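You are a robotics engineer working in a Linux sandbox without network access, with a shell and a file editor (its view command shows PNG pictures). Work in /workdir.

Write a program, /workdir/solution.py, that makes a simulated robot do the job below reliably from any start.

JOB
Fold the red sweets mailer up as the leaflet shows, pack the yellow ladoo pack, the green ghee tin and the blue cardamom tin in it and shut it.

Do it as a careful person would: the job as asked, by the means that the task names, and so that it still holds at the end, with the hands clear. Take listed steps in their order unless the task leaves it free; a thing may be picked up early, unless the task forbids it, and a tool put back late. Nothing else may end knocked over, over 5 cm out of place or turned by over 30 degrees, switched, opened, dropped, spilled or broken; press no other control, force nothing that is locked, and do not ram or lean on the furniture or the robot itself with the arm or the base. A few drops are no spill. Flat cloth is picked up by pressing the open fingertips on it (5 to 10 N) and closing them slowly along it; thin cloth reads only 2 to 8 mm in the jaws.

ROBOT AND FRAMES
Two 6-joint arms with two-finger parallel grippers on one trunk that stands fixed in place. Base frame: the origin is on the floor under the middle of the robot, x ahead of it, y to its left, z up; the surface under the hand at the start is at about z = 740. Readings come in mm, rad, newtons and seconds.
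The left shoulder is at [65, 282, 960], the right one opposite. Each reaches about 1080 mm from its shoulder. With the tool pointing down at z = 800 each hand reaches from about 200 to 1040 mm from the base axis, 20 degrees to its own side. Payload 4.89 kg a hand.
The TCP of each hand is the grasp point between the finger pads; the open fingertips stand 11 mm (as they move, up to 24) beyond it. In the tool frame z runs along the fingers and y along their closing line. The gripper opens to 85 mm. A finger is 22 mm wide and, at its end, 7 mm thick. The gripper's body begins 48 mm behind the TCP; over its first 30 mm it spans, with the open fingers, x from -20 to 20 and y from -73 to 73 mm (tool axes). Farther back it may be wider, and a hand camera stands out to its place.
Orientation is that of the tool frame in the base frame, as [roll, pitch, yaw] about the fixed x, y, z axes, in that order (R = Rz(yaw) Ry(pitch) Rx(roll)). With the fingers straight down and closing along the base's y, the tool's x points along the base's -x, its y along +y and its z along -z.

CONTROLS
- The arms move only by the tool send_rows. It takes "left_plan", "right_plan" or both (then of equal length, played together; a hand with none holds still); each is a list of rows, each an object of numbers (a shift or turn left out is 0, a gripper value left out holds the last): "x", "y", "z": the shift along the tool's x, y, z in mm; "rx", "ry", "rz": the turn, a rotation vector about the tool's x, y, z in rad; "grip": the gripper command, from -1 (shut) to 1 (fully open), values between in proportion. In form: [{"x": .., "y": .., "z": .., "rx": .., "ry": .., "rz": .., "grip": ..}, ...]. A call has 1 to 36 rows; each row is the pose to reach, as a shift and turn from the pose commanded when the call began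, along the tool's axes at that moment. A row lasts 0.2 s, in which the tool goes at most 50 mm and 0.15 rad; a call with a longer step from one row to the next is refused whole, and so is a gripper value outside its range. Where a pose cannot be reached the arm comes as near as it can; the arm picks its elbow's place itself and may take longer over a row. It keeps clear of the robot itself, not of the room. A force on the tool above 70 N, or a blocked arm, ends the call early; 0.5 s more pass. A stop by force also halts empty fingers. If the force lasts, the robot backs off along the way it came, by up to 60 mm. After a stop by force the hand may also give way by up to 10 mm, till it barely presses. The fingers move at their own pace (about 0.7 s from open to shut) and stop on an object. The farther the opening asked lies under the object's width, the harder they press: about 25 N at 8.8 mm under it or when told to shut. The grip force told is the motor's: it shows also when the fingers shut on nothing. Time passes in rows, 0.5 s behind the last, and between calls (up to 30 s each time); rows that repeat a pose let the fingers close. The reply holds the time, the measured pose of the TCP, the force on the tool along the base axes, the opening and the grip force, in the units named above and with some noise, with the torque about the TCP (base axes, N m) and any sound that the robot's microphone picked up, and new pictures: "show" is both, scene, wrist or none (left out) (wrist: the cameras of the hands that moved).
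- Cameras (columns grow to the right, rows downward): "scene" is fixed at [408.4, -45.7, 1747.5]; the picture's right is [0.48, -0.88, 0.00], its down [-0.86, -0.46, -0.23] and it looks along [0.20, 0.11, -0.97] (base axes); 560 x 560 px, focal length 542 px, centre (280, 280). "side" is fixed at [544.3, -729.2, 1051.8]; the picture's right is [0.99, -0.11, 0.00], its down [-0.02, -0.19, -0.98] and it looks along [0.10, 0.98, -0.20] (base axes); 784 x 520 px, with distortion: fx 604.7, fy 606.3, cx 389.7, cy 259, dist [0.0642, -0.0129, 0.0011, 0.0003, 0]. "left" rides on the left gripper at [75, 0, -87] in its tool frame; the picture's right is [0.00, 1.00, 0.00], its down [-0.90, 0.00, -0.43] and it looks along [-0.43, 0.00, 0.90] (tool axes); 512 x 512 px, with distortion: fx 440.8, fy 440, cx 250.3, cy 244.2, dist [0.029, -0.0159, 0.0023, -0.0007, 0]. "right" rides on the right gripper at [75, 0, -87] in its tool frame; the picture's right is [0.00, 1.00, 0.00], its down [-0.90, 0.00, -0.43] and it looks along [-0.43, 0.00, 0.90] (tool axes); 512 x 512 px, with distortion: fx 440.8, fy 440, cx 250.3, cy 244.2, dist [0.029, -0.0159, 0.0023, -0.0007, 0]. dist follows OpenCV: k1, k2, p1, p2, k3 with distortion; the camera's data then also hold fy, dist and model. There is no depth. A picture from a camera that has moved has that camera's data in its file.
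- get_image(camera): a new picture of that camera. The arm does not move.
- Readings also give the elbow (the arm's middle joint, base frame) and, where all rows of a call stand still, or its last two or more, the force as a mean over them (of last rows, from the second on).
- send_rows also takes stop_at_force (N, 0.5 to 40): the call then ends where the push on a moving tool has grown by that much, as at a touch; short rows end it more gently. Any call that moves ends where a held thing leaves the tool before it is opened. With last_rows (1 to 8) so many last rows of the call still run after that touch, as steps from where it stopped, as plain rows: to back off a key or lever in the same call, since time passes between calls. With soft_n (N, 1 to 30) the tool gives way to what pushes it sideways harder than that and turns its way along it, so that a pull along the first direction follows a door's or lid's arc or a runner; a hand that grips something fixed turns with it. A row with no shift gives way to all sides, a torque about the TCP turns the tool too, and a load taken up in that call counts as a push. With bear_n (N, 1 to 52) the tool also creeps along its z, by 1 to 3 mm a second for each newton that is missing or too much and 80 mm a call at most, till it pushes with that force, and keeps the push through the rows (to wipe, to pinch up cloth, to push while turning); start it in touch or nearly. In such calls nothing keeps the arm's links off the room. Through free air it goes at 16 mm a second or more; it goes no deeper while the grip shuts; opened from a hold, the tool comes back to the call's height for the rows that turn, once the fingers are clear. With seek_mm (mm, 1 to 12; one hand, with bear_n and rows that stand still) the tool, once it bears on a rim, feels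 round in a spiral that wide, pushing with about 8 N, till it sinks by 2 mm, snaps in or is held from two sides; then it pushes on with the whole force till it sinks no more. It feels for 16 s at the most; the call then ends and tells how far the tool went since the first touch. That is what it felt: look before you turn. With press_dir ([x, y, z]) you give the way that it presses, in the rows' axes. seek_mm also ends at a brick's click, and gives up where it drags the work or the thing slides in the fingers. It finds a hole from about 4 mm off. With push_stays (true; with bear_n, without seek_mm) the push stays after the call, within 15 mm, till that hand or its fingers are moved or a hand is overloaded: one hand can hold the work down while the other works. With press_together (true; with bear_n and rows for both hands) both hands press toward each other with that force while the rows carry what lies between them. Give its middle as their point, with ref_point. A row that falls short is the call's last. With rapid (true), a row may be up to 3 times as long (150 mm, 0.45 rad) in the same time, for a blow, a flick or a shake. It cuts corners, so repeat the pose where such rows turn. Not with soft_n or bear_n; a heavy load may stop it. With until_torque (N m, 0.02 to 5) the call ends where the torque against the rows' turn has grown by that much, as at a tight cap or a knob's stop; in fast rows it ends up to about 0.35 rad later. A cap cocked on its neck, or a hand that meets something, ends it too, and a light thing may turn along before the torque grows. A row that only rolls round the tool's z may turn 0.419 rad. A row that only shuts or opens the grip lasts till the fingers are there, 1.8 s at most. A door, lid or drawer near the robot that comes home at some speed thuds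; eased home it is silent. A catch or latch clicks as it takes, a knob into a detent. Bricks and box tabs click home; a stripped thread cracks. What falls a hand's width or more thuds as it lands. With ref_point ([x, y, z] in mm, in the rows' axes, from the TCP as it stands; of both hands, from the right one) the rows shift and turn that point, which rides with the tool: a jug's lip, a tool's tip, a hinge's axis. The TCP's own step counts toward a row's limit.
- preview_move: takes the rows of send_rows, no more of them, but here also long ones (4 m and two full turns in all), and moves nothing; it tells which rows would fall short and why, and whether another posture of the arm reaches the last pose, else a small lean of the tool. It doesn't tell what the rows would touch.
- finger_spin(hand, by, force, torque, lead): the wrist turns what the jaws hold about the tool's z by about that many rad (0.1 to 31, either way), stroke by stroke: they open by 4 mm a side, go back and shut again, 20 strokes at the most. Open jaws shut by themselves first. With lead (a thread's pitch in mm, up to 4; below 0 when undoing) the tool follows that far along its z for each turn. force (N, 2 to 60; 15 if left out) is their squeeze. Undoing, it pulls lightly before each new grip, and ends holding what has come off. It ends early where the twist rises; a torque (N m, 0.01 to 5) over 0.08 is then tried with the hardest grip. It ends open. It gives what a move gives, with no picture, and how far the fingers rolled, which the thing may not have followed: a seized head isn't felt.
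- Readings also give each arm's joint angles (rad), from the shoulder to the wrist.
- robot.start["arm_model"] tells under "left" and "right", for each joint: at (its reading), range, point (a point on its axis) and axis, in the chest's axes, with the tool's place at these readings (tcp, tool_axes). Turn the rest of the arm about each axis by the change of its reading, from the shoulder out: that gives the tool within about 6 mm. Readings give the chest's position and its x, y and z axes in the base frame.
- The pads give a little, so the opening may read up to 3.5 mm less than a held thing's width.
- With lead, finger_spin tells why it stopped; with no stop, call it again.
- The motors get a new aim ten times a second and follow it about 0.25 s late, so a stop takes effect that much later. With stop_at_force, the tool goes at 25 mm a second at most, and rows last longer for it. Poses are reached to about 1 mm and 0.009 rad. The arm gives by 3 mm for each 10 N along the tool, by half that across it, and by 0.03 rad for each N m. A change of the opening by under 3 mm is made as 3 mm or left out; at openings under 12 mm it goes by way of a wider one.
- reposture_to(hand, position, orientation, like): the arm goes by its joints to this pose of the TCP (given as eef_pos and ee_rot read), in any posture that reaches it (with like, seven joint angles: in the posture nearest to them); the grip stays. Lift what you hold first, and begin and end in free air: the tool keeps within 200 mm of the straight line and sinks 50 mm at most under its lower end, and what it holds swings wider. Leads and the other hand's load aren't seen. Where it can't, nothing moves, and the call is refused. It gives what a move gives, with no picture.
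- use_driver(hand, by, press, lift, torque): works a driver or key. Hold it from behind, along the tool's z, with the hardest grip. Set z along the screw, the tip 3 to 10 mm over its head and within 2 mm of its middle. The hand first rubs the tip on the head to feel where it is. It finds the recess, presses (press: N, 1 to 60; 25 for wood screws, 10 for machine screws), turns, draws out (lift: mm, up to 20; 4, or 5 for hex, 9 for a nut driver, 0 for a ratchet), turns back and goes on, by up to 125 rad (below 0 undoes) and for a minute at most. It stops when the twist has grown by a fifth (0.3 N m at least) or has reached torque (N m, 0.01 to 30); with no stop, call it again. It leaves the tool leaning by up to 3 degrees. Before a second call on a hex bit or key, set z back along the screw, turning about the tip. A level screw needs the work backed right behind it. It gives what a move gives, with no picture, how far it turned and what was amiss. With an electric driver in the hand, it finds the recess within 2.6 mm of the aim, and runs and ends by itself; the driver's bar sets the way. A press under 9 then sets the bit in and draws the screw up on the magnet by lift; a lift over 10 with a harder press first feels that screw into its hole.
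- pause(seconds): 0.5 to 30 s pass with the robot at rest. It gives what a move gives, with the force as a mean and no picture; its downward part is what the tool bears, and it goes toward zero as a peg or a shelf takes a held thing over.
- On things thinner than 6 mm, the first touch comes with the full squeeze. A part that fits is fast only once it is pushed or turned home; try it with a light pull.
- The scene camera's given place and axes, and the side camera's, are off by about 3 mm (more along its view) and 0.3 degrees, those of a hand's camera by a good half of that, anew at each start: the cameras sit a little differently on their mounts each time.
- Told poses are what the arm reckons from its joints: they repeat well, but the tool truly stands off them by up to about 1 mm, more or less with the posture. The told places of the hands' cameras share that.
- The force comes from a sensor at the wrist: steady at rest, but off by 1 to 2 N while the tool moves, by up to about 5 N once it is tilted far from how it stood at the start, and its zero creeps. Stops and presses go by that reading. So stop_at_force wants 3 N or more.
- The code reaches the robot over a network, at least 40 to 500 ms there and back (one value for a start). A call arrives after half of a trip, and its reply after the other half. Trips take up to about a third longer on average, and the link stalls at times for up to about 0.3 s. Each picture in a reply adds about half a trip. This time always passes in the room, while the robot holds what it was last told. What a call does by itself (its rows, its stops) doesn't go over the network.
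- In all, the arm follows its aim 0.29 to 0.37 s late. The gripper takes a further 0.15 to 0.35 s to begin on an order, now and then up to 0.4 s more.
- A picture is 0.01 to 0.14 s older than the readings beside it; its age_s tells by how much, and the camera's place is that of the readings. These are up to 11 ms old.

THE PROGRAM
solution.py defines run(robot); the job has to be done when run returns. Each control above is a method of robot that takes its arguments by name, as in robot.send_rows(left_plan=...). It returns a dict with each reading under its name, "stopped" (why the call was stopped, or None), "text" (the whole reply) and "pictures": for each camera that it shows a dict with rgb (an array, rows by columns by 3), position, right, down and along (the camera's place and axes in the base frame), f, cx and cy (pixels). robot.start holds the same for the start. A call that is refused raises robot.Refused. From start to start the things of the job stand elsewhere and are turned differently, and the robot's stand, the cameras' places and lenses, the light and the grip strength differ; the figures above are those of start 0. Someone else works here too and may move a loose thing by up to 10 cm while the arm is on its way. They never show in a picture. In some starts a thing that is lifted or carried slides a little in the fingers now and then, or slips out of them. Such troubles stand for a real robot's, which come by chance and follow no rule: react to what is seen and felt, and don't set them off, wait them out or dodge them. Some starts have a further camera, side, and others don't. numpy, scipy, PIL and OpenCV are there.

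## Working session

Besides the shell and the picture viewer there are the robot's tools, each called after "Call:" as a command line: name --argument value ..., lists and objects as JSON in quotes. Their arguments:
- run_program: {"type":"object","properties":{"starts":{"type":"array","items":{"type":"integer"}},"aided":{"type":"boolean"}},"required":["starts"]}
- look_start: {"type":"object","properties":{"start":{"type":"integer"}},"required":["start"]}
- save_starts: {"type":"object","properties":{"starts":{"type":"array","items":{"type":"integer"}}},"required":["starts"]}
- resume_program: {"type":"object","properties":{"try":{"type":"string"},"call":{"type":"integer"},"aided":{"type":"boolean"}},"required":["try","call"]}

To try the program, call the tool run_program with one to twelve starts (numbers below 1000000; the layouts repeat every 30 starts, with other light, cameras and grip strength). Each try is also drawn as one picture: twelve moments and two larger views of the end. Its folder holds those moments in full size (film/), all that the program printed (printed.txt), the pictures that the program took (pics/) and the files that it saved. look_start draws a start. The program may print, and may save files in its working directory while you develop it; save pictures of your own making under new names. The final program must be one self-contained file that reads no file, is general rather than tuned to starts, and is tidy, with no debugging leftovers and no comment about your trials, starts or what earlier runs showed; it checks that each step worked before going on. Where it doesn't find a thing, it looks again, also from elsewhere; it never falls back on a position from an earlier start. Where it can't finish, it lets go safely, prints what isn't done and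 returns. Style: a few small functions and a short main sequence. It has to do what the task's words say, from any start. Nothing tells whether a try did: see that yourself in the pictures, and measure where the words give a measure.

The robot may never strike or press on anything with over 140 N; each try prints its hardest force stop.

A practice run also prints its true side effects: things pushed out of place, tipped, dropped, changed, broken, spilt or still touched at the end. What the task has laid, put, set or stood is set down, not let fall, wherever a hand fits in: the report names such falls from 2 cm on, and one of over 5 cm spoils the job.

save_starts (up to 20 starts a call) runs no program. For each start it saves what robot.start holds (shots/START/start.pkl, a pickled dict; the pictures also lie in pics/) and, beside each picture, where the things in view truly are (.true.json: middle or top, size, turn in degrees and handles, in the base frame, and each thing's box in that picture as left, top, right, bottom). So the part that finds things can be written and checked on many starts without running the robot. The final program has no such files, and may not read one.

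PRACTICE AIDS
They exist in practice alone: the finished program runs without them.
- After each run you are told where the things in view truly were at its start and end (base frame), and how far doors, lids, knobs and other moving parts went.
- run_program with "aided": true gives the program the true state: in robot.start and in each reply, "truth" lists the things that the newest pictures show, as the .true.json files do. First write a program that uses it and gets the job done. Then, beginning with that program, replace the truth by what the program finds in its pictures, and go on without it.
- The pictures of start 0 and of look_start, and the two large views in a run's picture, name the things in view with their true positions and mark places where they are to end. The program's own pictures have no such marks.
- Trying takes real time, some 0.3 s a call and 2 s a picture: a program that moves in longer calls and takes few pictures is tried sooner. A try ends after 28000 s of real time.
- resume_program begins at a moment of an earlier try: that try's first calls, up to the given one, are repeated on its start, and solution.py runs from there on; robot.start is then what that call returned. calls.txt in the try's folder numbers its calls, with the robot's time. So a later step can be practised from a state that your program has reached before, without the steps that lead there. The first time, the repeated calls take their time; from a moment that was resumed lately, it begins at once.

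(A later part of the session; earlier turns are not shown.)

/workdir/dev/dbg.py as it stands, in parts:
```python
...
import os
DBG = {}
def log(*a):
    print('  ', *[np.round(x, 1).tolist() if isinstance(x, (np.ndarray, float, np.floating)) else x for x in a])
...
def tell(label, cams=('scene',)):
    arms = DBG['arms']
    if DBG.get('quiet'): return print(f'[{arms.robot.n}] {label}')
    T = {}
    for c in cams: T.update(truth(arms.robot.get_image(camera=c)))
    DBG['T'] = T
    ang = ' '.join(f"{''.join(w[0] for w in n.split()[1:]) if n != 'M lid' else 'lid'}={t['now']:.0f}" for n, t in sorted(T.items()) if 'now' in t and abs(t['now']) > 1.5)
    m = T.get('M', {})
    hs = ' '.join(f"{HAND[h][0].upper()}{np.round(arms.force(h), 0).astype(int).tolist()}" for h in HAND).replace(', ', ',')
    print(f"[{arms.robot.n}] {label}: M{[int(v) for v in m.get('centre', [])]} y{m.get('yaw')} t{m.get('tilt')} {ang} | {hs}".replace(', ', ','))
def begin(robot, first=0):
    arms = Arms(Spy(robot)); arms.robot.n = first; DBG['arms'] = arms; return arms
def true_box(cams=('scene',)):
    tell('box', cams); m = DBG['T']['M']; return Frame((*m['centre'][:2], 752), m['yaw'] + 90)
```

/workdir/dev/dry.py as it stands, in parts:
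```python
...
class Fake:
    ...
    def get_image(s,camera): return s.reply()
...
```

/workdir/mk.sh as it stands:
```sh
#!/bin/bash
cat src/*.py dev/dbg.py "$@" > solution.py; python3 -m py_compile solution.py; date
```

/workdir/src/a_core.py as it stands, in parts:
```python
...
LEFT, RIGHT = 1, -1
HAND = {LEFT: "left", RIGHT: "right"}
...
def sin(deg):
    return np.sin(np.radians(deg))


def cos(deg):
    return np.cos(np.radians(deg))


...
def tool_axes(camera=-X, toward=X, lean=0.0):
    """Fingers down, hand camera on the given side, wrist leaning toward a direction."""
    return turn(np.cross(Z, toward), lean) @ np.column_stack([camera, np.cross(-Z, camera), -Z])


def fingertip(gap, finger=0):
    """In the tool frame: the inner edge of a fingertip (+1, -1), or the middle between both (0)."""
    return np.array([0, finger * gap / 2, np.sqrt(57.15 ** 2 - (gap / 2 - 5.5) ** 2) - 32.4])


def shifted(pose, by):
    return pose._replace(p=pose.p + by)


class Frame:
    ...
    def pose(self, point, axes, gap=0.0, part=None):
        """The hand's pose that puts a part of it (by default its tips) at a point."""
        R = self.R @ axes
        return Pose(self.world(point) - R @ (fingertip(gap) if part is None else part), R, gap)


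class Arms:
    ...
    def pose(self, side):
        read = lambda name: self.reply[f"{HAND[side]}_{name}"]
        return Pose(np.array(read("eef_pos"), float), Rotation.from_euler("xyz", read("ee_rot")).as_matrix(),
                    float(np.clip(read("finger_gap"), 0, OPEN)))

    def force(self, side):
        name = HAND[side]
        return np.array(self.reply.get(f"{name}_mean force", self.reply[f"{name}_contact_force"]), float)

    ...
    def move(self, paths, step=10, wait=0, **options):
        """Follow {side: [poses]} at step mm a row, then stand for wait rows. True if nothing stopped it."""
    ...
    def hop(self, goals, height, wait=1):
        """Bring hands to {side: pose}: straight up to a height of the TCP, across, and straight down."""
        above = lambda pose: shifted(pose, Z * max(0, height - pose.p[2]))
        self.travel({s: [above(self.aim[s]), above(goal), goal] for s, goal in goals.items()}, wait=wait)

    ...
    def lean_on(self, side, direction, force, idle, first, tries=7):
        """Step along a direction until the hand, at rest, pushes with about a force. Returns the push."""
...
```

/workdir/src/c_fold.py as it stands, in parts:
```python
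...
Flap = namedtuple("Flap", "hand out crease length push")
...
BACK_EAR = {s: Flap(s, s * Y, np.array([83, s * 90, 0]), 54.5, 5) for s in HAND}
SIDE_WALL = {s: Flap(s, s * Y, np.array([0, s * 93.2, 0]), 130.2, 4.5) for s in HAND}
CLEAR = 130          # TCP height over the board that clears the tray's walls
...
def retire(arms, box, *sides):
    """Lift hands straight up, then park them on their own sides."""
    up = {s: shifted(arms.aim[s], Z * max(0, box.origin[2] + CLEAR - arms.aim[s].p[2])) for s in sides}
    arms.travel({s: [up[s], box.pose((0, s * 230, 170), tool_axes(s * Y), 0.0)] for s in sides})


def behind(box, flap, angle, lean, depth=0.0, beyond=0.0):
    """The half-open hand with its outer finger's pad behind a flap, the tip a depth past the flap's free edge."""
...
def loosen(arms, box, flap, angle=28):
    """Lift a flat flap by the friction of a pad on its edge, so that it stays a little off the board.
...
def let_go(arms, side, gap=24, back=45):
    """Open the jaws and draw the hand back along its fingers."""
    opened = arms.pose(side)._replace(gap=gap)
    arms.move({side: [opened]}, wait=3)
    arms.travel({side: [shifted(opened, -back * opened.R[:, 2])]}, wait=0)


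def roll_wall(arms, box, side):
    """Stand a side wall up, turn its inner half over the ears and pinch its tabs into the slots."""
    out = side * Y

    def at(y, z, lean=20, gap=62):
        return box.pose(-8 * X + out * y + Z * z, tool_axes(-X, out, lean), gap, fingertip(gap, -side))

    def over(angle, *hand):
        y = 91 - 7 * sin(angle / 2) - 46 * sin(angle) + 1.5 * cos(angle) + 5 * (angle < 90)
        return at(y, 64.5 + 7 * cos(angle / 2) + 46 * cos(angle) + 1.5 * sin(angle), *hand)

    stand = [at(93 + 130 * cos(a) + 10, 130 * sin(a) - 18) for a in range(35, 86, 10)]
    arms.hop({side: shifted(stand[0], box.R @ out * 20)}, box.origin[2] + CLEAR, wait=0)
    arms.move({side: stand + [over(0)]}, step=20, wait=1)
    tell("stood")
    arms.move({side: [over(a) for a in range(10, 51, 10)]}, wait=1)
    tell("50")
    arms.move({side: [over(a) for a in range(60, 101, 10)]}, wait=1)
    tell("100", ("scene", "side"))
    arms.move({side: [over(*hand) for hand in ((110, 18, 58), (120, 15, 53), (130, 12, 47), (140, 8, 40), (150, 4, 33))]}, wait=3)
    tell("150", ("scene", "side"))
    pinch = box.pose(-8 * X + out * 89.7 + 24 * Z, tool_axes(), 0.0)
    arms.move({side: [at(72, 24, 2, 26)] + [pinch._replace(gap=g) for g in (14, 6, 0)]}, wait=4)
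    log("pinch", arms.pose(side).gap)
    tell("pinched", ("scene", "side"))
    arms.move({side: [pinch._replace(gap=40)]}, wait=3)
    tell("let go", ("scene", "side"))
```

Call:
resume_program --try "023_start0" --call 99 --aided true

```text
start 0: the program ran to its end; ended at 252 s after 66 calls; force stops 0; side effects: mailer right front ear is still touched; mailer right back ear is still touched; picture: runs/025_start0/film.png
truly, at the start (base frame, mm): red sweets mailer middle [600.0, 219.0, 753.0], turned -89.0 degrees; yellow ladoo pack middle [768.0, -110.0, 770.0], turned 34.0 degrees; red sweets mailer inside top [604.0, 219.0, 755.0], turned -89.0 degrees; green ghee tin middle [697.0, 12.0, 770.0], turned 160.0 degrees; blue cardamom tin middle [580.0, -134.0, 767.0], turned -45.0 degrees; red sweets mailer left front ear middle [508.0, 333.0, 753.0], turned to -0.0 degrees (shut 90.0, open 0.0); red sweets mailer front wall middle [509.0, 217.0, 753.0], turned to 0.0 degrees (shut 90.0, open 0.0); red sweets mailer left outer wall middle [597.0, 344.0, 753.0], turned to 0.0 degrees (shut 90.0, open 0.0); red sweets mailer left wall top middle [597.0, 378.0, 753.0], turned to -0.0 degrees (shut 90.0, open 0.0); red sweets mailer left inner wall middle [596.0, 413.0, 753.0], turned to -0.0 degrees (shut 90.0, open 0.0); red sweets mailer left back ear middle [687.0, 336.0, 753.0], turned to 0.0 degrees (shut 90.0, open 0.0); red sweets mailer back wall middle [690.0, 220.0, 753.0], turned to -0.0 degrees (shut 90.0, open 0.0); red sweets mailer right front ear middle [512.0, 101.0, 753.0], turned to -0.0 degrees (shut 90.0, open 0.0); red sweets mailer right outer wall middle [602.0, 94.0, 753.0], turned to 0.0 degrees (shut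 90.0, open 0.0); pale packing board middle [684.0, 145.0, 746.0], turned -89.0 degrees; red sweets mailer right inner wall middle [603.0, 24.0, 753.0], turned to -0.0 degrees (shut 90.0, open 0.0)
truly, at the end (base frame, mm): red sweets mailer middle [609.0, 216.0, 753.0], turned -84.0 degrees; yellow ladoo pack middle [768.0, -110.0, 770.0], turned 34.0 degrees; red sweets mailer inside top [613.0, 217.0, 755.0], turned -84.0 degrees; green ghee tin middle [706.0, 13.0, 770.0], turned 160.0 degrees; blue cardamom tin middle [580.0, -134.0, 767.0], turned -45.0 degrees; red sweets mailer right back ear middle [650.0, 130.0, 783.0], turned to 90.3 degrees (shut 90.0, open 0.0); red sweets mailer right front ear middle [587.0, 126.0, 783.0], turned to 95.6 degrees (shut 90.0, open 0.0); red sweets mailer right outer wall middle [622.0, 92.0, 754.0], turned to 0.4 degrees (shut 90.0, open 0.0); red sweets mailer right lid wing middle [696.0, 119.0, 871.0], turned to 0.0 degrees (shut 90.0, open 0.0); red sweets mailer right wall top middle [626.0, 57.0, 754.0], turned to -0.0 degrees (shut 90.0, open 0.0); pale packing board middle [685.0, 145.0, 746.0], turned -89.0 degrees; red sweets mailer back wall middle [667.0, 222.0, 785.0], turned to 92.3 degrees (shut 90.0, open 0.0); red sweets mailer front wall middle [552.0, 210.0, 785.0], turned to 92.3 degrees (shut 90.0, open 0.0); red sweets mailer right inner wall middle [629.0, 23.0, 754.0], turned to -0.0 degrees (shut 90.0, open 0.0); red sweets mailer lid middle [685.0, 224.0, 870.0], turned to -22.2 degrees (shut 90.0, open 0.0); red sweets mailer left lid wing middle [674.0, 329.0, 871.0], turned to 0.0 degrees (shut 90.0, open 0.0)
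truly, parts that move: red sweets mailer left front ear turns from 90 (shut) to 0 (open) degrees: -0 at the start, -0 to 96.1 on the way, 90 at the end; red sweets mailer front wall turns from 90 (shut) to 0 (open) degrees: 0 at the start, 0 to 92.3 on the way, 92.3 at the end; red sweets mailer left outer wall turns from 90 (shut) to 0 (open) degrees: 0 at the start, 0 to 0.1 on the way, 0.1 at the end; red sweets mailer left wall top turns from 90 (shut) to 0 (open) degrees: -0 at the start, -0.2 to -0 on the way, -0.2 at the end; red sweets mailer left inner wall turns from 90 (shut) to 0 (open) degrees: -0 at the start, -0 to -0 on the way, 0 at the end; red sweets mailer left back ear turns from 90 (shut) to 0 (open) degrees: 0 at the start, 0 to 170.7 on the way, 89.9 at the end; red sweets mailer back wall turns from 90 (shut) to 0 (open) degrees: -0 at the start, -0 to 92.3 on the way, 92.3 at the end; red sweets mailer right front ear turns from 90 (shut) to 0 (open) degrees: -0 at the start, -0 to 96.5 on the way, 95.6 at the end
[100] box: M[603,219,753] y-87.0 t0 bw=87 fw=63 lbe=90 lfe=96 rbe=90 rfe=96 | L[-2,0,13] R[-3,2,28]
   22.4
[108] pressed: M[603,219,753] y-88.0 t0 bw=92 fw=63 lbe=90 lfe=96 rbe=90 rfe=96 | L[-7,-1,22] R[-2,2,27]
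[111] tilted: M[609,216,753] y-84.0 t0 bw=92 fw=63 lbe=86 lfe=96 lid=-48 | L[-5,-1,25] R[-1,-1,1]
[113] box: M[610,216,754] y-84.0 t0 bw=92 fw=63 lbe=86 lfe=96 lid=-22 | L[-5,-1,26] R[0,0,0]
[116] on ear: M[610,216,754] y-84.0 t1 bw=92 lbe=87 lfe=96 rbe=90 rfe=96 | L[0,-1,1] R[0,-1,0]
[119] drawn: M[609,216,754] y-84.0 t0 bw=92 lbe=86 lfe=96 rbe=90 rfe=96 | L[0,0,-1] R[-1,0,8]
   ears at [1.1, -87.3, 43.7]
[122] ears: M[609,216,754] y-84.0 t0 bw=92 lbe=86 lfe=96 rbe=90 rfe=96 | L[0,0,-2] R[-1,-2,21]
[125] box: M[609,216,753] y-84.0 t0 lbe=86 lfe=96 rbe=90 rfe=96 | L[0,1,0] R[-2,-1,26]
   loosen 6.4 [0.0, -2.5, -0.6]
[134] lifted: M[609,216,753] y-84.0 t0 bw=92 fw=92 rbe=90 rfe=96 | L[0,1,1] R[-2,0,26]
[137] loose: M[609,216,753] y-84.0 t0 bw=92 fw=92 rbe=90 rfe=96 | L[0,0,2] R[-2,0,26]
[139] hooked: M[609,216,753] y-84.0 t0 bw=92 fw=92 rbe=90 rfe=96 | L[-1,0,1] R[-2,0,26]
[141] folded: M[609,216,753] y-84.0 t0 bw=92 fw=92 lfe=96 lid=-22 rbe=90 rfe=96 | L[0,0,2] R[-2,0,26]
[144] rest: M[609,216,753] y-84.0 t0 bw=92 fw=92 rbe=90 rfe=96 | L[0,0,2] R[-2,0,26]
[147] stood: M[609,216,753] y-84.0 t0 bw=92 fw=92 lbe=87 lfe=96 rbe=90 rfe=96 | L[-1,1,2] R[-2,0,26]
[149] 50: M[609,216,753] y-84.0 t0 bw=92 fw=92 lbe=87 lfe=96 rbe=90 rfe=96 | L[0,-1,2] R[-2,0,26]
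[152] 100: M[609,216,753] y-84.0 t0 fw=92 lbe=87 lfe=96 rbe=90 rfe=96 | L[-1,0,2] R[-2,0,26]
[155] 150: M[609,216,753] y-84.0 t0 fw=92 lbe=90 lfe=96 rbe=90 rfe=96 | L[0,0,1] R[-2,0,26]
   pinch 3.2
[158] pinched: M[609,216,754] y-84.0 t0 fw=92 lbe=90 lfe=90 rbe=90 rfe=96 | L[0,-2,0] R[-2,0,26]
[161] let go: M[609,216,753] y-84.0 t0 fw=92 lbe=90 lfe=90 rbe=90 rfe=96 | L[0,-1,0] R[-2,0,26]
[165] end: M[609,216,753] y-84.0 t0 bw=92 fw=92 lid=-22 rbe=90 rfe=96 | L[1,-1,1] R[-2,0,26]
```

```bash
cd /workdir; ls runs/025_start0/pics | grep png | tr '\n' ' '; ls runs/025_start0/film
```

```text
128_scene.png 129_scene.png 138_scene.png 141_scene.png 143_scene.png 146_scene.png 149_scene.png 151_scene.png 152_side.png 155_scene.png 165_scene.png 168_scene.png 170_scene.png 172_scene.png 174_scene.png 175_side.png 178_scene.png 180_scene.png 182_scene.png 183_side.png 185_scene.png 186_side.png 188_scene.png 189_side.png 191_scene.png 192_side.png 194_scene.png 195_side.png 196_left.png 00_120s.png
01_144s.png
02_162s.png
03_174s.png
04_184s.png
05_196s.png
06_213s.png
07_220s.png
08_229s.png
09_239s.png
10_245s.png
11_252s.png
```

View /workdir/runs/025_start0/film.png

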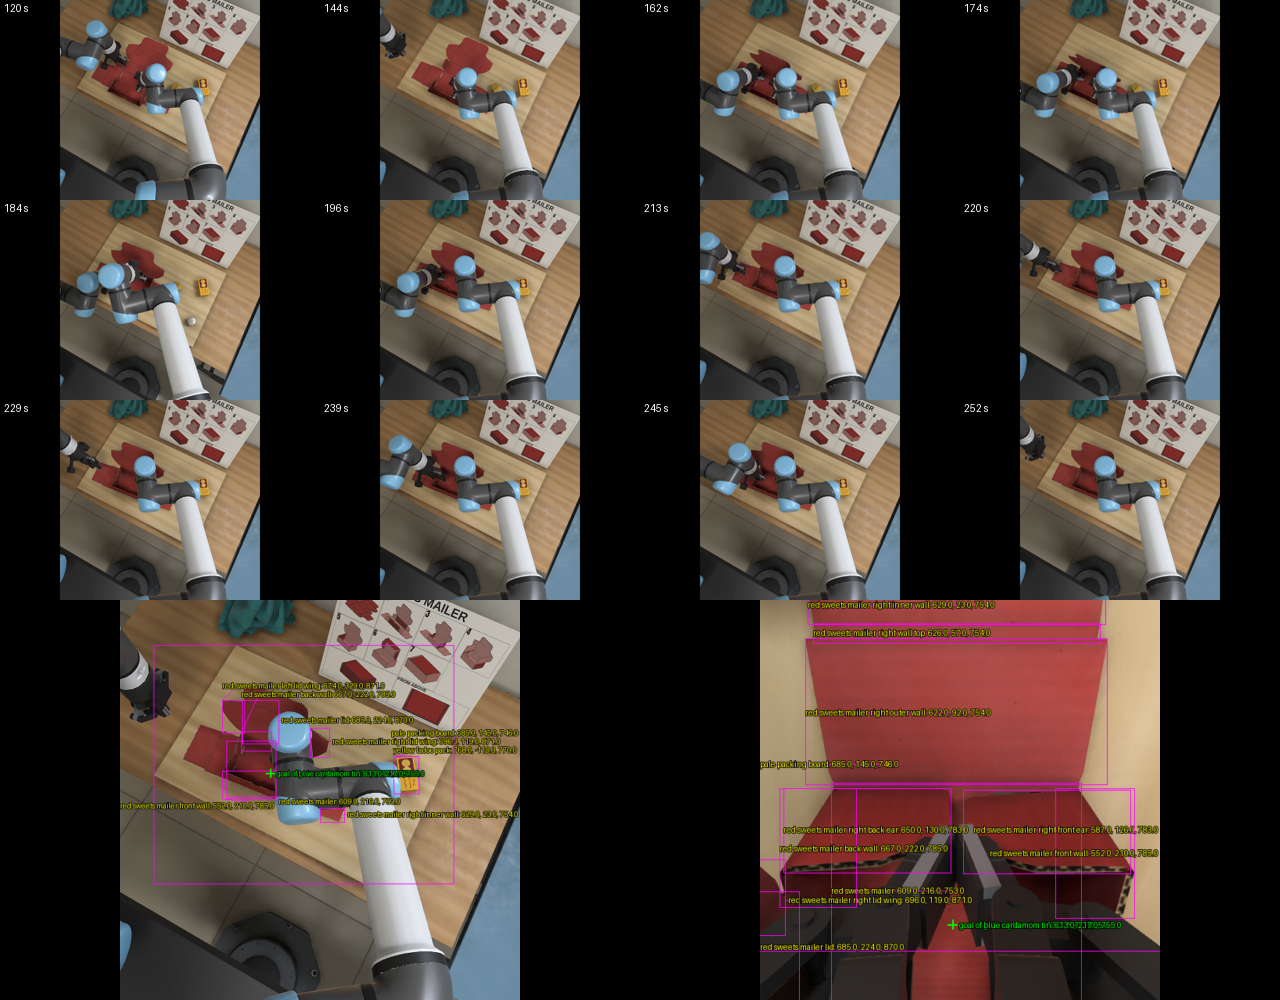

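```bash
cd /workdir; cat > dev/m2.py <<'E'


def run(robot):
    arms = begin(robot, 125); box = true_box(); flap = SIDE_WALL[LEFT]
    side, inward = flap.hand, -box.R @ flap.out
    for lean, push, dx in ((8, 6, 0), (8, 10, 0), (8, 8, 30), (2, 8, 0)):
        B = lambda a, **k: shifted(behind(box, flap, a, lean, **k), box.R @ X * dx)
        arms.hop({side: shifted(B(0, beyond=6), 3 * Z)}, 800, wait=3)
        idle = arms.force(side)
        arms.lean_on(side, -Z, 1.8, idle, first=3.5)
        p = arms.lean_on(side, inward, push, idle, first=6)
        offset = arms.aim[side].p - B(0).p
        log('try', lean, push, dx, p, box.R.T @ offset, box.R.T @ (arms.force(side) - idle))
        arms.robot.get_image(camera='left')
        for a in (0.5, 1, 2, 4, 8):
            arms.move({side: [shifted(B(a), offset)]}, step=3, wait=2)
            log(a, box.R.T @ (arms.force(side) - idle))
        tell('up', ('left',))
        arms.move({side: [shifted(arms.aim[side], -12 * inward)]})
E
./mk.sh dev/m2.py
```

```text
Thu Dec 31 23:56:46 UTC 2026
```

Call:
resume_program --try "025_start0" --call 125 --aided true

```text
start 0: the program ran to its end; ended at 277 s after 60 calls; force stops 0; side effects: mailer right front ear is still touched; mailer right back ear is still touched; picture: runs/026_start0/film.png
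truly, at the start (base frame, mm): red sweets mailer middle [600.0, 219.0, 753.0], turned -89.0 degrees; yellow ladoo pack middle [768.0, -110.0, 770.0], turned 34.0 degrees; red sweets mailer inside top [604.0, 219.0, 755.0], turned -89.0 degrees; green ghee tin middle [697.0, 12.0, 770.0], turned 160.0 degrees; blue cardamom tin middle [580.0, -134.0, 767.0], turned -45.0 degrees; red sweets mailer left front ear middle [508.0, 333.0, 753.0], turned to -0.0 degrees (shut 90.0, open 0.0); red sweets mailer front wall middle [509.0, 217.0, 753.0], turned to 0.0 degrees (shut 90.0, open 0.0); red sweets mailer left outer wall middle [597.0, 344.0, 753.0], turned to 0.0 degrees (shut 90.0, open 0.0); red sweets mailer left wall top middle [597.0, 378.0, 753.0], turned to -0.0 degrees (shut 90.0, open 0.0); red sweets mailer left inner wall middle [596.0, 413.0, 753.0], turned to -0.0 degrees (shut 90.0, open 0.0); red sweets mailer left back ear middle [687.0, 336.0, 753.0], turned to 0.0 degrees (shut 90.0, open 0.0); red sweets mailer back wall middle [690.0, 220.0, 753.0], turned to -0.0 degrees (shut 90.0, open 0.0); red sweets mailer right front ear middle [512.0, 101.0, 753.0], turned to -0.0 degrees (shut 90.0, open 0.0); red sweets mailer right outer wall middle [602.0, 94.0, 753.0], turned to 0.0 degrees (shut 90.0, open 0.0); pale packing board middle [684.0, 145.0, 746.0], turned -89.0 degrees; red sweets mailer right inner wall middle [603.0, 24.0, 753.0], turned to -0.0 degrees (shut 90.0, open 0.0)
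truly, at the end (base frame, mm): red sweets mailer middle [610.0, 215.0, 753.0], turned -84.0 degrees; yellow ladoo pack middle [768.0, -111.0, 770.0], turned 34.0 degrees; red sweets mailer inside top [614.0, 216.0, 755.0], turned -84.0 degrees; green ghee tin middle [707.0, 13.0, 770.0], turned 160.0 degrees; blue cardamom tin middle [580.0, -134.0, 767.0], turned -45.0 degrees; red sweets mailer left inner wall middle [590.0, 408.0, 754.0], turned to 0.7 degrees (shut 90.0, open 0.0); red sweets mailer right back ear middle [650.0, 130.0, 783.0], turned to 91.0 degrees (shut 90.0, open 0.0); red sweets mailer right front ear middle [587.0, 126.0, 783.0], turned to 96.3 degrees (shut 90.0, open 0.0); red sweets mailer left wall top middle [593.0, 374.0, 754.0], turned to 0.6 degrees (shut 90.0, open 0.0); red sweets mailer right outer wall middle [622.0, 91.0, 754.0], turned to 0.4 degrees (shut 90.0, open 0.0); red sweets mailer right lid wing middle [696.0, 118.0, 871.0], turned to 0.0 degrees (shut 90.0, open 0.0); red sweets mailer left outer wall middle [597.0, 340.0, 753.0], turned to -0.0 degrees (shut 90.0, open 0.0); red sweets mailer right wall top middle [626.0, 56.0, 754.0], turned to -0.0 degrees (shut 90.0, open 0.0); pale packing board middle [685.0, 145.0, 746.0], turned -89.0 degrees; red sweets mailer back wall middle [667.0, 221.0, 785.0], turned to 92.3 degrees (shut 90.0, open 0.0); red sweets mailer front wall middle [552.0, 209.0, 785.0], turned to 92.3 degrees (shut 90.0, open 0.0)
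truly, parts that move: red sweets mailer left front ear turns from 90 (shut) to 0 (open) degrees: -0 at the start, -0 to 96.1 on the way, 96 at the end; red sweets mailer front wall turns from 90 (shut) to 0 (open) degrees: 0 at the start, 0 to 92.3 on the way, 92.3 at the end; red sweets mailer left outer wall turns from 90 (shut) to 0 (open) degrees: 0 at the start, 0 to 3.5 on the way, -0 at the end; red sweets mailer left wall top turns from 90 (shut) to 0 (open) degrees: -0 at the start, -0.1 to 6.4 on the way, 0.6 at the end; red sweets mailer left inner wall turns from 90 (shut) to 0 (open) degrees: -0 at the start, -0 to 6.2 on the way, 0.7 at the end; red sweets mailer left back ear turns from 90 (shut) to 0 (open) degrees: 0 at the start, 0 to 89.9 on the way, 86.5 at the end; red sweets mailer back wall turns from 90 (shut) to 0 (open) degrees: -0 at the start, -0 to 92.3 on the way, 92.3 at the end; red sweets mailer right front ear turns from 90 (shut) to 0 (open) degrees: -0 at the start, -0 to 96.5 on the way, 96.3 at the end
[126] box: M[609,216,753] y-84.0 t0 lbe=86 lfe=96 rbe=90 rfe=96 | L[0,0,0] R[-2,0,26]
   try 8 6 0 6.3 [0.4, -2.7, -0.2] [0.5, 6.3, -0.5]
   0.5 [-1.7, 6.8, -0.7]
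   1 [-1.4, 6.8, -0.9]
   2 [-0.7, 6.7, -0.2]
   4 [-1.3, 5.6, -0.7]
   8 [-0.6, 3.8, -0.7]
[139] up: M[609,216,753] y-84.0 t0 bw=92 fw=92 liw=4 low=4 lwt=5 rbe=90 rfe=96 | L[-1,4,0] R[-2,0,26]
   try 8 10 0 9.9 [-0.0, -3.4, -0.4] [0.1, 9.9, 1.5]
   0.5 [-0.7, 8.8, 0.0]
   1 [-0.2, 8.5, -0.1]
   2 [-1.0, 7.8, -0.2]
   4 [-1.1, 6.7, 0.1]
   8 [-0.9, 6.5, 0.2]
[153] up: M[610,216,753] y-84.0 t0 bw=92 fw=92 liw=6 low=3 lwt=6 rbe=90 rfe=96 | L[-1,5,1] R[-2,-2,26]
   try 8 8 30 8.4 [-0.4, -1.0, -0.6] [-0.0, 8.4, 0.8]
   0.5 [1.2, 7.6, -0.6]
   1 [-1.1, 8.2, -0.7]
   2 [2.0, 6.7, -0.9]
   4 [1.8, 6.1, -1.1]
   8 [-1.3, 5.5, 0.0]
[166] up: M[609,216,753] y-84.0 t0 bw=92 fw=92 liw=6 low=2 lwt=6 rbe=91 rfe=96 | L[-2,6,1] R[-2,-2,26]
   try 2 8 0 7.0 [0.0, -3.9, 0.3] [0.6, 7.0, 1.3]
   0.5 [0.3, 7.0, 0.4]
   1 [-1.5, 6.6, 0.4]
   2 [-1.0, 5.9, 0.4]
   4 [-0.1, 5.7, -0.0]
   8 [0.6, 4.0, 0.0]
[184] up: M[610,215,753] y-84.0 t0 bw=92 fw=92 liw=5 low=3 lwt=5 rbe=91 rfe=96 | L[0,4,1] R[-2,-2,26]
```

```bash
cd /workdir
python3 - <<'E'
s=open('src/c_fold.py').read()
s=s.replace("SIDE_WALL = {s: Flap(s, s * Y, np.array([0, s * 93.2, 0]), 130.2, 4.5) for s in HAND}","SIDE_WALL = {s: Flap(s, s * Y, np.array([0, s * 153.4, 0]), 70, 5) for s in HAND}")
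s=s.replace('''def roll_wall(''','''def stand_wall(arms, box, side):
    """Get a finger under a side wall's free edge and stand the wall up."""
    flap = SIDE_WALL[side]
    felt = loosen(arms, box, flap, 34)
    arms.move({side: [shifted(behind(box, flap, 0, 24, beyond=6), felt + 2.6 * Z)]}, step=12, wait=1)
    tell("loose", CAMS)

    def at(angle, radius, gap=60):
        spot = flap.out * (93.2 + radius * cos(angle)) + Z * radius * sin(angle)
        return shifted(box.pose(spot, tool_axes(-X, flap.out, 24), gap, fingertip(gap, side)), felt)

    for a, r in ((2, 120), (10, 108), (20, 100), (35, 92), (50, 88), (70, 86), (88, 86)):
        arms.move({side: [at(a, r)]}, step=8, wait=1)
        tell(f"{a}", CAMS)
    arms.move({side: [at(70, 90), at(45, 110), at(35, 150)]}, step=20)


def roll_wall(''')
open('src/c_fold.py','w').write(s)
s=open('dev/dbg.py').read()
s=s.replace("DBG = {}","DBG = {}; CAMS = ('scene', 'left')")
open('dev/dbg.py','w').write(s)
E
cat > dev/m2.py <<'E'


def run(robot):
    arms = begin(robot, 125); box = true_box()
    stand_wall(arms, box, LEFT); tell('rest', CAMS)
    roll_wall(arms, box, LEFT)
    retire(arms, box, LEFT); tell('end', ('scene', 'side', 'left'))
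E
sed -i 's/def tell(label, cams=(.scene.,)):/def tell(label, cams=None):/; s/    for c in cams: T.update/    for c in cams or CAMS: T.update/' dev/dbg.py
sed -i 's/, ("scene", "side"))/)/; s/, CAMS)/)/' src/c_fold.py
./mk.sh dev/m2.py
```

```text
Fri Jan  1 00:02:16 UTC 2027
```

Call:
resume_program --try "025_start0" --call 125 --aided true

```text
start 0: the program ran to its end; ended at 259 s after 61 calls; force stops 0; side effects: mailer right front ear is still touched; mailer right back ear is still touched; picture: runs/027_start0/film.png
truly, at the start (base frame, mm): red sweets mailer middle [600.0, 219.0, 753.0], turned -89.0 degrees; yellow ladoo pack middle [768.0, -110.0, 770.0], turned 34.0 degrees; red sweets mailer inside top [604.0, 219.0, 755.0], turned -89.0 degrees; green ghee tin middle [697.0, 12.0, 770.0], turned 160.0 degrees; blue cardamom tin middle [580.0, -134.0, 767.0], turned -45.0 degrees; red sweets mailer left front ear middle [508.0, 333.0, 753.0], turned to -0.0 degrees (shut 90.0, open 0.0); red sweets mailer front wall middle [509.0, 217.0, 753.0], turned to 0.0 degrees (shut 90.0, open 0.0); red sweets mailer left outer wall middle [597.0, 344.0, 753.0], turned to 0.0 degrees (shut 90.0, open 0.0); red sweets mailer left wall top middle [597.0, 378.0, 753.0], turned to -0.0 degrees (shut 90.0, open 0.0); red sweets mailer left inner wall middle [596.0, 413.0, 753.0], turned to -0.0 degrees (shut 90.0, open 0.0); red sweets mailer left back ear middle [687.0, 336.0, 753.0], turned to 0.0 degrees (shut 90.0, open 0.0); red sweets mailer back wall middle [690.0, 220.0, 753.0], turned to -0.0 degrees (shut 90.0, open 0.0); red sweets mailer right front ear middle [512.0, 101.0, 753.0], turned to -0.0 degrees (shut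 90.0, open 0.0); red sweets mailer right outer wall middle [602.0, 94.0, 753.0], turned to 0.0 degrees (shut 90.0, open 0.0); pale packing board middle [684.0, 145.0, 746.0], turned -89.0 degrees; red sweets mailer right inner wall middle [603.0, 24.0, 753.0], turned to -0.0 degrees (shut 90.0, open 0.0)
truly, at the end (base frame, mm): red sweets mailer middle [611.0, 202.0, 753.0], turned -84.0 degrees; yellow ladoo pack middle [768.0, -111.0, 770.0], turned 34.0 degrees; red sweets mailer inside top [615.0, 202.0, 755.0], turned -84.0 degrees; green ghee tin middle [707.0, 13.0, 770.0], turned 160.0 degrees; blue cardamom tin middle [580.0, -134.0, 767.0], turned -45.0 degrees; red sweets mailer right back ear middle [652.0, 124.0, 783.0], turned to 108.1 degrees (shut 90.0, open 0.0); red sweets mailer right front ear middle [586.0, 119.0, 783.0], turned to 111.8 degrees (shut 90.0, open 0.0); red sweets mailer right outer wall middle [624.0, 77.0, 754.0], turned to 0.1 degrees (shut 90.0, open 0.0); red sweets mailer back wall middle [669.0, 207.0, 785.0], turned to 92.3 degrees (shut 90.0, open 0.0); red sweets mailer right lid wing middle [697.0, 104.0, 871.0], turned to 0.0 degrees (shut 90.0, open 0.0); pale packing board middle [684.0, 145.0, 746.0], turned -89.0 degrees; red sweets mailer front wall middle [554.0, 196.0, 785.0], turned to 92.4 degrees (shut 90.0, open 0.0); red sweets mailer right wall top middle [627.0, 43.0, 754.0], turned to -0.0 degrees (shut 90.0, open 0.0); red sweets mailer lid middle [686.0, 209.0, 871.0], turned to -21.8 degrees (shut 90.0, open 0.0); red sweets mailer right inner wall middle [631.0, 8.0, 754.0], turned to -0.0 degrees (shut 90.0, open 0.0); red sweets mailer left back ear middle [634.0, 296.0, 783.0], turned to 87.0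 degrees (shut 90.0, open 0.0)
truly, parts that move: red sweets mailer left front ear turns from 90 (shut) to 0 (open) degrees: -0 at the start, -0 to 96 on the way, 74.5 at the end; red sweets mailer front wall turns from 90 (shut) to 0 (open) degrees: 0 at the start, 0 to 92.4 on the way, 92.4 at the end; red sweets mailer left outer wall turns from 90 (shut) to 0 (open) degrees: 0 at the start, 0 to 3.5 on the way, -0 at the end; red sweets mailer left wall top turns from 90 (shut) to 0 (open) degrees: -0 at the start, -0 to 16.8 on the way, 1.6 at the end; red sweets mailer left inner wall turns from 90 (shut) to 0 (open) degrees: -0 at the start, -0.3 to 68.6 on the way, 36 at the end; red sweets mailer left back ear turns from 90 (shut) to 0 (open) degrees: 0 at the start, 0 to 87 on the way, 87 at the end; red sweets mailer back wall turns from 90 (shut) to 0 (open) degrees: -0 at the start, -0 to 92.3 on the way, 92.3 at the end; red sweets mailer right front ear turns from 90 (shut) to 0 (open) degrees: -0 at the start, -0 to 111.8 on the way, 111.8 at the end
[126] box: M[609,216,753] y-84.0 t0 lbe=86 lfe=96 rbe=90 rfe=96 | L[0,0,0] R[-2,0,26]
   loosen 5.2 [0.4, -2.2, -0.7]
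[135] lifted: M[609,216,753] y-84.0 t0 bw=92 fw=92 liw=15 low=2 lwt=17 rbe=90 rfe=96 | L[-2,5,2] R[-2,0,26]
[139] loose: M[609,216,753] y-84.0 t0 bw=92 fw=92 lwt=2 rbe=90 rfe=96 | L[0,0,3] R[-2,0,26]
[142] 2: M[610,213,753] y-84.0 t0 bw=92 fw=92 lwt=3 rbe=92 rfe=97 | L[-1,13,3] R[0,-4,26]
[145] 10: M[611,202,753] y-84.0 t0 bw=92 fw=92 liw=8 lwt=10 rbe=107 rfe=111 | L[-1,11,4] R[-2,-1,25]
[148] 20: M[611,202,753] y-84.0 t0 bw=92 fw=92 lbe=87 liw=21 lwt=15 rbe=107 rfe=111 | L[-3,15,10] R[-1,-1,25]
[151] 35: M[611,202,753] y-84.0 t0 bw=92 fw=92 lbe=87 liw=62 lwt=10 rbe=107 rfe=111 | L[-1,5,9] R[-1,0,25]
[154] 50: M[611,202,753] y-84.0 t0 bw=92 lbe=87 lfe=96 liw=69 low=4 lwt=14 rbe=107 rfe=111 | L[-1,2,3] R[-1,0,25]
[157] 70: M[611,202,753] y-84.0 t0 bw=92 fw=92 lbe=87 lfe=96 rbe=108 rfe=111 | L[0,1,2] R[-1,0,25]
[160] 88: M[611,202,753] y-84.0 t0 bw=92 fw=92 lbe=87 lfe=96 rbe=108 rfe=111 | L[0,1,2] R[-1,0,25]
[163] rest: M[611,202,753] y-84.0 t0 bw=92 fw=92 liw=36 lwt=2 lid=-22 rbe=108 rfe=111 | L[-1,0,2] R[-1,-1,25]
[167] stood: M[611,202,753] y-84.0 t0 bw=92 fw=92 lfe=96 liw=36 rbe=108 rfe=111 | L[0,0,1] R[0,2,25]
[170] 50: M[611,202,753] y-84.0 t0 bw=92 fw=92 lbe=87 lfe=96 rbe=108 rfe=111 | L[0,1,1] R[0,2,25]
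[173] 100: M[611,202,753] y-84.0 t0 bw=92 fw=92 lbe=87 lfe=96 lwt=2 rbe=108 rfe=112 | L[0,1,2] R[0,2,25]
[176] 150: M[611,202,753] y-84.0 t0 bw=92 fw=92 lbe=87 lfe=96 lwt=2 rbe=108 rfe=112 | L[0,0,1] R[0,2,25]
   pinch 7.2
[179] pinched: M[611,202,753] y-84.0 t0 bw=92 lbe=87 lfe=73 liw=36 lwt=2 rbe=108 rfe=112 | L[0,-5,2] R[-1,2,25]
[182] let go: M[611,202,753] y-84.0 t0 bw=92 lbe=87 lfe=74 liw=36 lwt=2 rbe=108 rfe=112 | L[1,-1,0] R[-1,2,25]
[186] end: M[611,202,753] y-84.0 t0 bw=92 fw=92 lbe=87 lid=-22 rbe=108 rfe=112 | L[0,-1,0] R[-1,2,24]
```

```bash
cd /workdir; python3 - <<'E'
s=open('src/c_fold.py').read()
s=s.replace("np.array([0, s * 153.4, 0]), 70, 5)","np.array([0, s * 161, 0]), 62.4, 5)")
a=s.index('def stand_wall('); b=s.index('def roll_wall(')
s=s[:a]+'''def stand_wall(arms, box, side):
    """Turn a side wall's inner half up, pinch it and carry the wall upright by it."""
    flap = SIDE_WALL[side]
    ray = lambda angle: flap.out * cos(angle) + Z * sin(angle)
    felt = loosen(arms, box, flap, 50)
    arms.move({side: [shifted(behind(box, flap, 0, 24, beyond=6), felt + 2.6 * Z)]}, step=12, wait=1)
    tell("loose")

    def at(outer, inner, gap=0.0):
        top = outer + min(14, (inner - outer) / 2)
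        spot = 93.2 * flap.out + 1.5 * Z + 63 * ray(outer) + 6.9 * ray(top) + 38 * ray(inner)
        return shifted(box.pose(spot, tool_axes(-X, flap.out, 90 - inner), gap), felt)

    arms.move({side: [shifted(behind(box, flap, a, 24, a / 3 + 3, -0.7), felt) for a in range(10, 61, 10)]}, step=12, wait=1)
    tell("hooked")
    arms.move({side: [at(2, 66, 24), at(2, 66)]}, step=12, wait=4)
    log("gap", arms.pose(side).gap)
    tell("pinched")
    arms.move({side: [at(a, 66 + a / 2) for a in range(9, 46, 6)]}, wait=1)
    tell("45")
    arms.move({side: [at(a, 66 + a / 2) for a in range(51, 88, 6)]}, wait=1)
    tell("87")
    arms.move({side: [at(a, 66 + a / 2) for a in (75, 63, 51)]}, wait=1)
    let_go(arms, side, 30, 40)


'''+s[b:]
s=s.replace('''    stand = [at(93 + 130 * cos(a) + 10, 130 * sin(a) - 18) for a in range(35, 86, 10)]
    arms.hop({side: shifted(stand[0], box.R @ out * 20)}, box.origin[2] + CLEAR, wait=0)
    arms.move({side: stand + [over(0)]}, step=20, wait=1)''','''    arms.hop({side: at(185, 92)}, box.origin[2] + 165, wait=0)
    arms.move({side: [at(140, 98), at(115, 108), over(0)]}, step=15, wait=1)''')
open('src/c_fold.py','w').write(s)
E
./mk.sh dev/m2.py
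```

```text
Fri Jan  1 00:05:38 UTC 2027
```

Call:
resume_program --try "025_start0" --call 125 --aided true

```text
start 0: the program ran to its end; ended at 259 s after 54 calls; force stops 0; side effects: mailer right front ear is still touched; mailer right back ear is still touched; picture: runs/028_start0/film.png
truly, at the start (base frame, mm): red sweets mailer middle [600.0, 219.0, 753.0], turned -89.0 degrees; yellow ladoo pack middle [768.0, -110.0, 770.0], turned 34.0 degrees; red sweets mailer inside top [604.0, 219.0, 755.0], turned -89.0 degrees; green ghee tin middle [697.0, 12.0, 770.0], turned 160.0 degrees; blue cardamom tin middle [580.0, -134.0, 767.0], turned -45.0 degrees; red sweets mailer left front ear middle [508.0, 333.0, 753.0], turned to -0.0 degrees (shut 90.0, open 0.0); red sweets mailer front wall middle [509.0, 217.0, 753.0], turned to 0.0 degrees (shut 90.0, open 0.0); red sweets mailer left outer wall middle [597.0, 344.0, 753.0], turned to 0.0 degrees (shut 90.0, open 0.0); red sweets mailer left wall top middle [597.0, 378.0, 753.0], turned to -0.0 degrees (shut 90.0, open 0.0); red sweets mailer left inner wall middle [596.0, 413.0, 753.0], turned to -0.0 degrees (shut 90.0, open 0.0); red sweets mailer left back ear middle [687.0, 336.0, 753.0], turned to 0.0 degrees (shut 90.0, open 0.0); red sweets mailer back wall middle [690.0, 220.0, 753.0], turned to -0.0 degrees (shut 90.0, open 0.0); red sweets mailer right front ear middle [512.0, 101.0, 753.0], turned to -0.0 degrees (shut 90.0, open 0.0); red sweets mailer right outer wall middle [602.0, 94.0, 753.0], turned to 0.0 degrees (shut 90.0, open 0.0); pale packing board middle [684.0, 145.0, 746.0], turned -89.0 degrees; red sweets mailer right inner wall middle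 [603.0, 24.0, 753.0], turned to -0.0 degrees (shut 90.0, open 0.0)
truly, at the end (base frame, mm): red sweets mailer middle [609.0, 217.0, 753.0], turned -84.0 degrees; yellow ladoo pack middle [768.0, -111.0, 770.0], turned 34.0 degrees; red sweets mailer inside top [613.0, 217.0, 755.0], turned -84.0 degrees; green ghee tin middle [706.0, 13.0, 770.0], turned 160.0 degrees; blue cardamom tin middle [580.0, -134.0, 767.0], turned -45.0 degrees; red sweets mailer right back ear middle [650.0, 131.0, 783.0], turned to 90.0 degrees (shut 90.0, open 0.0); red sweets mailer right front ear middle [586.0, 127.0, 783.0], turned to 95.2 degrees (shut 90.0, open 0.0); red sweets mailer right outer wall middle [622.0, 93.0, 754.0], turned to 0.3 degrees (shut 90.0, open 0.0); red sweets mailer right lid wing middle [697.0, 120.0, 871.0], turned to 0.0 degrees (shut 90.0, open 0.0); red sweets mailer right wall top middle [626.0, 58.0, 754.0], turned to -0.0 degrees (shut 90.0, open 0.0); pale packing board middle [685.0, 145.0, 746.0], turned -89.0 degrees; red sweets mailer back wall middle [667.0, 223.0, 785.0], turned to 91.5 degrees (shut 90.0, open 0.0); red sweets mailer front wall middle [551.0, 211.0, 785.0], turned to 91.6 degrees (shut 90.0, open 0.0); red sweets mailer right inner wall middle [629.0, 24.0, 754.0], turned to -0.0 degrees (shut 90.0, open 0.0); red sweets mailer lid middle [686.0, 225.0, 870.0], turned to -22.1 degrees (shut 90.0, open 0.0); red sweets mailer left lid wing middle [675.0, 330.0, 871.0], turned to 0.0 degrees (shut 90.0, open 0.0)
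truly, parts that move: red sweets mailer left front ear turns from 90 (shut) to 0 (open) degrees: -0 at the start, -0 to 98 on the way, 90 at the end; red sweets mailer front wall turns from 90 (shut) to 0 (open) degrees: 0 at the start, 0 to 92.3 on the way, 91.6 at the end; red sweets mailer left outer wall turns from 90 (shut) to 0 (open) degrees: 0 at the start, 0 to 90.6 on the way, 89.3 at the end; red sweets mailer left wall top turns from 90 (shut) to 0 (open) degrees: -0 at the start, -0 to 57.7 on the way, 49.1 at the end; red sweets mailer left inner wall turns from 90 (shut) to 0 (open) degrees: -0 at the start, -0 to 121.9 on the way, 107.8 at the end; red sweets mailer left back ear turns from 90 (shut) to 0 (open) degrees: 0 at the start, 0 to 97.8 on the way, 90 at the end; red sweets mailer back wall turns from 90 (shut) to 0 (open) degrees: -0 at the start, -0 to 92.3 on the way, 91.5 at the end; red sweets mailer right front ear turns from 90 (shut) to 0 (open) degrees: -0 at the start, -0 to 96 on the way, 95.2 at the end
[126] box: M[609,216,753] y-84.0 t0 lbe=86 lfe=96 rbe=90 rfe=96 | L[0,0,0] R[-2,0,26]
   loosen 5.8 [0.2, -2.4, -0.3]
[135] lifted: M[609,216,753] y-84.0 t0 lbe=86 lfe=96 liw=30 lwt=20 rbe=90 rfe=96 | L[-1,5,4] R[-2,0,26]
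[139] loose: M[609,216,753] y-84.0 t0 bw=92 fw=92 liw=10 lwt=5 rbe=90 rfe=96 | L[-1,0,2] R[-2,0,26]
[142] hooked: M[609,216,753] y-84.0 t0 lbe=87 lfe=96 liw=26 low=10 lwt=18 rbe=90 rfe=96 | L[-1,3,2] R[-2,0,26]
   gap 3.2
[145] pinched: M[609,217,754] y-84.0 t0 lbe=87 lfe=96 liw=37 low=8 lwt=18 rbe=90 rfe=96 | L[0,-8,1] R[-2,0,25]
[148] 45: M[609,217,758] y-84.0 t3 lbe=88 lfe=96 liw=28 low=43 lwt=14 rbe=91 rfe=96 row=3 | L[0,0,-1] R[0,-4,26]
[151] 87: M[610,217,758] y-84.0 t3 lbe=90 lfe=96 liw=13 low=88 lwt=6 rbe=91 rfe=96 row=3 | L[-1,1,-3] R[0,-3,25]
[156] rest: M[609,217,755] y-84.0 t1 bw=92 fw=92 liw=18 lwt=7 rbe=91 rfe=96 row=2 | L[0,-1,0] R[0,2,24]
[160] stood: M[609,217,755] y-84.0 t1 lfe=96 liw=20 low=78 lwt=9 rbe=91 rfe=96 row=2 | L[0,1,1] R[0,2,26]
[163] 50: M[609,217,754] y-84.0 t0 lbe=90 lfe=96 liw=32 low=90 lwt=17 rbe=91 rfe=96 | L[0,1,2] R[0,2,25]
[166] 100: M[609,217,753] y-84.0 t0 fw=92 lbe=91 lfe=96 liw=47 low=90 lwt=50 rbe=91 rfe=96 | L[0,2,5] R[0,2,25]
[169] 150: M[609,217,753] y-84.0 t0 fw=92 lbe=98 lfe=98 liw=95 low=91 lwt=50 rbe=90 rfe=95 | L[-2,4,7] R[-1,1,25]
   pinch 9.4
[172] pinched: M[609,217,754] y-84.0 t0 lbe=90 lfe=90 liw=122 low=90 lwt=58 rbe=90 rfe=95 | L[2,1,1] R[-2,0,25]
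[175] let go: M[609,217,753] y-84.0 t0 lbe=90 lfe=90 liw=108 low=89 lwt=49 rbe=90 rfe=95 | L[0,-1,1] R[-2,0,25]
[179] end: M[609,217,753] y-84.0 t0 bw=92 fw=92 lid=-22 rbe=90 rfe=95 | L[0,-1,1] R[-2,1,25]
```

```bash
cd /workdir
python3 - <<'E'
s=open('src/c_fold.py').read()
a=s.index('    arms.move({side: [over(a) for a in range(10, 51, 10)]}')
s=s[:a]+'''    arms.move({side: [over(a) for a in range(10, 81, 10)]}, wait=1)
    tell("80")
    if ease:
        ease()
        tell("eased")
    arms.move({side: [over(a) for a in range(90, 101, 10)] + [over(*hand) for hand in ((110, 18, 58), (120, 15, 53))]}, wait=2)
    tell("120")
    arms.move({side: [over(*hand) for hand in ((130, 12, 47), (140, 8, 40), (150, 4, 33))]}, wait=3)
    tell("150")
    pinch = box.pose(-8 * X + out * 89.7 + 24 * Z, tool_axes(), 0.0)
    arms.move({side: [at(72, 24, 2, 26)] + [pinch._replace(gap=g) for g in (14, 6, 0)]}, wait=4)
    log("pinch", arms.pose(side).gap)
    tell("pinched")
    arms.move({side: [shifted(pinch, -7 * Z)]}, step=2, wait=2)
    tell("down")
    arms.move({side: [shifted(pinch, -4 * Z)._replace(gap=60)]}, wait=4)
    tell("let go")


def ease(arms, side, by=4.0):
    """Lift a pressing hand a little, by its measured place."""
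    goal = arms.pose(side).p[2] + by
    for _ in range(3):
        miss = goal - arms.pose(side).p[2]
        if abs(miss) < 0.4:
            break
        arms.move({side: [shifted(arms.aim[side], miss * Z)]}, step=2, wait=2)
        log("ease", miss, arms.force(side))
'''
s=s.replace("def roll_wall(arms, box, side):","def roll_wall(arms, box, side, ease=None):")
open('src/c_fold.py','w').write(s)
E
cat > dev/m2.py <<'E'


def run(robot):
    arms = begin(robot, 156); box = true_box(); arms.aim[RIGHT] = arms.aim[RIGHT]._replace(gap=14)
    roll_wall(arms, box, LEFT, lambda: ease(arms, RIGHT))
    retire(arms, box, LEFT, RIGHT); tell('end', ('scene', 'side', 'left'))
E
./mk.sh dev/m2.py; sed -n 154,160p runs/028_start0/calls.txt
```

```text
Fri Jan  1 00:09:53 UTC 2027
154 236.6 s send_rows
155 236.7 s get_image
156 236.8 s get_image
157 238.9 s send_rows
158 241.2 s send_rows
159 241.3 s get_image
160 241.5 s get_image
```

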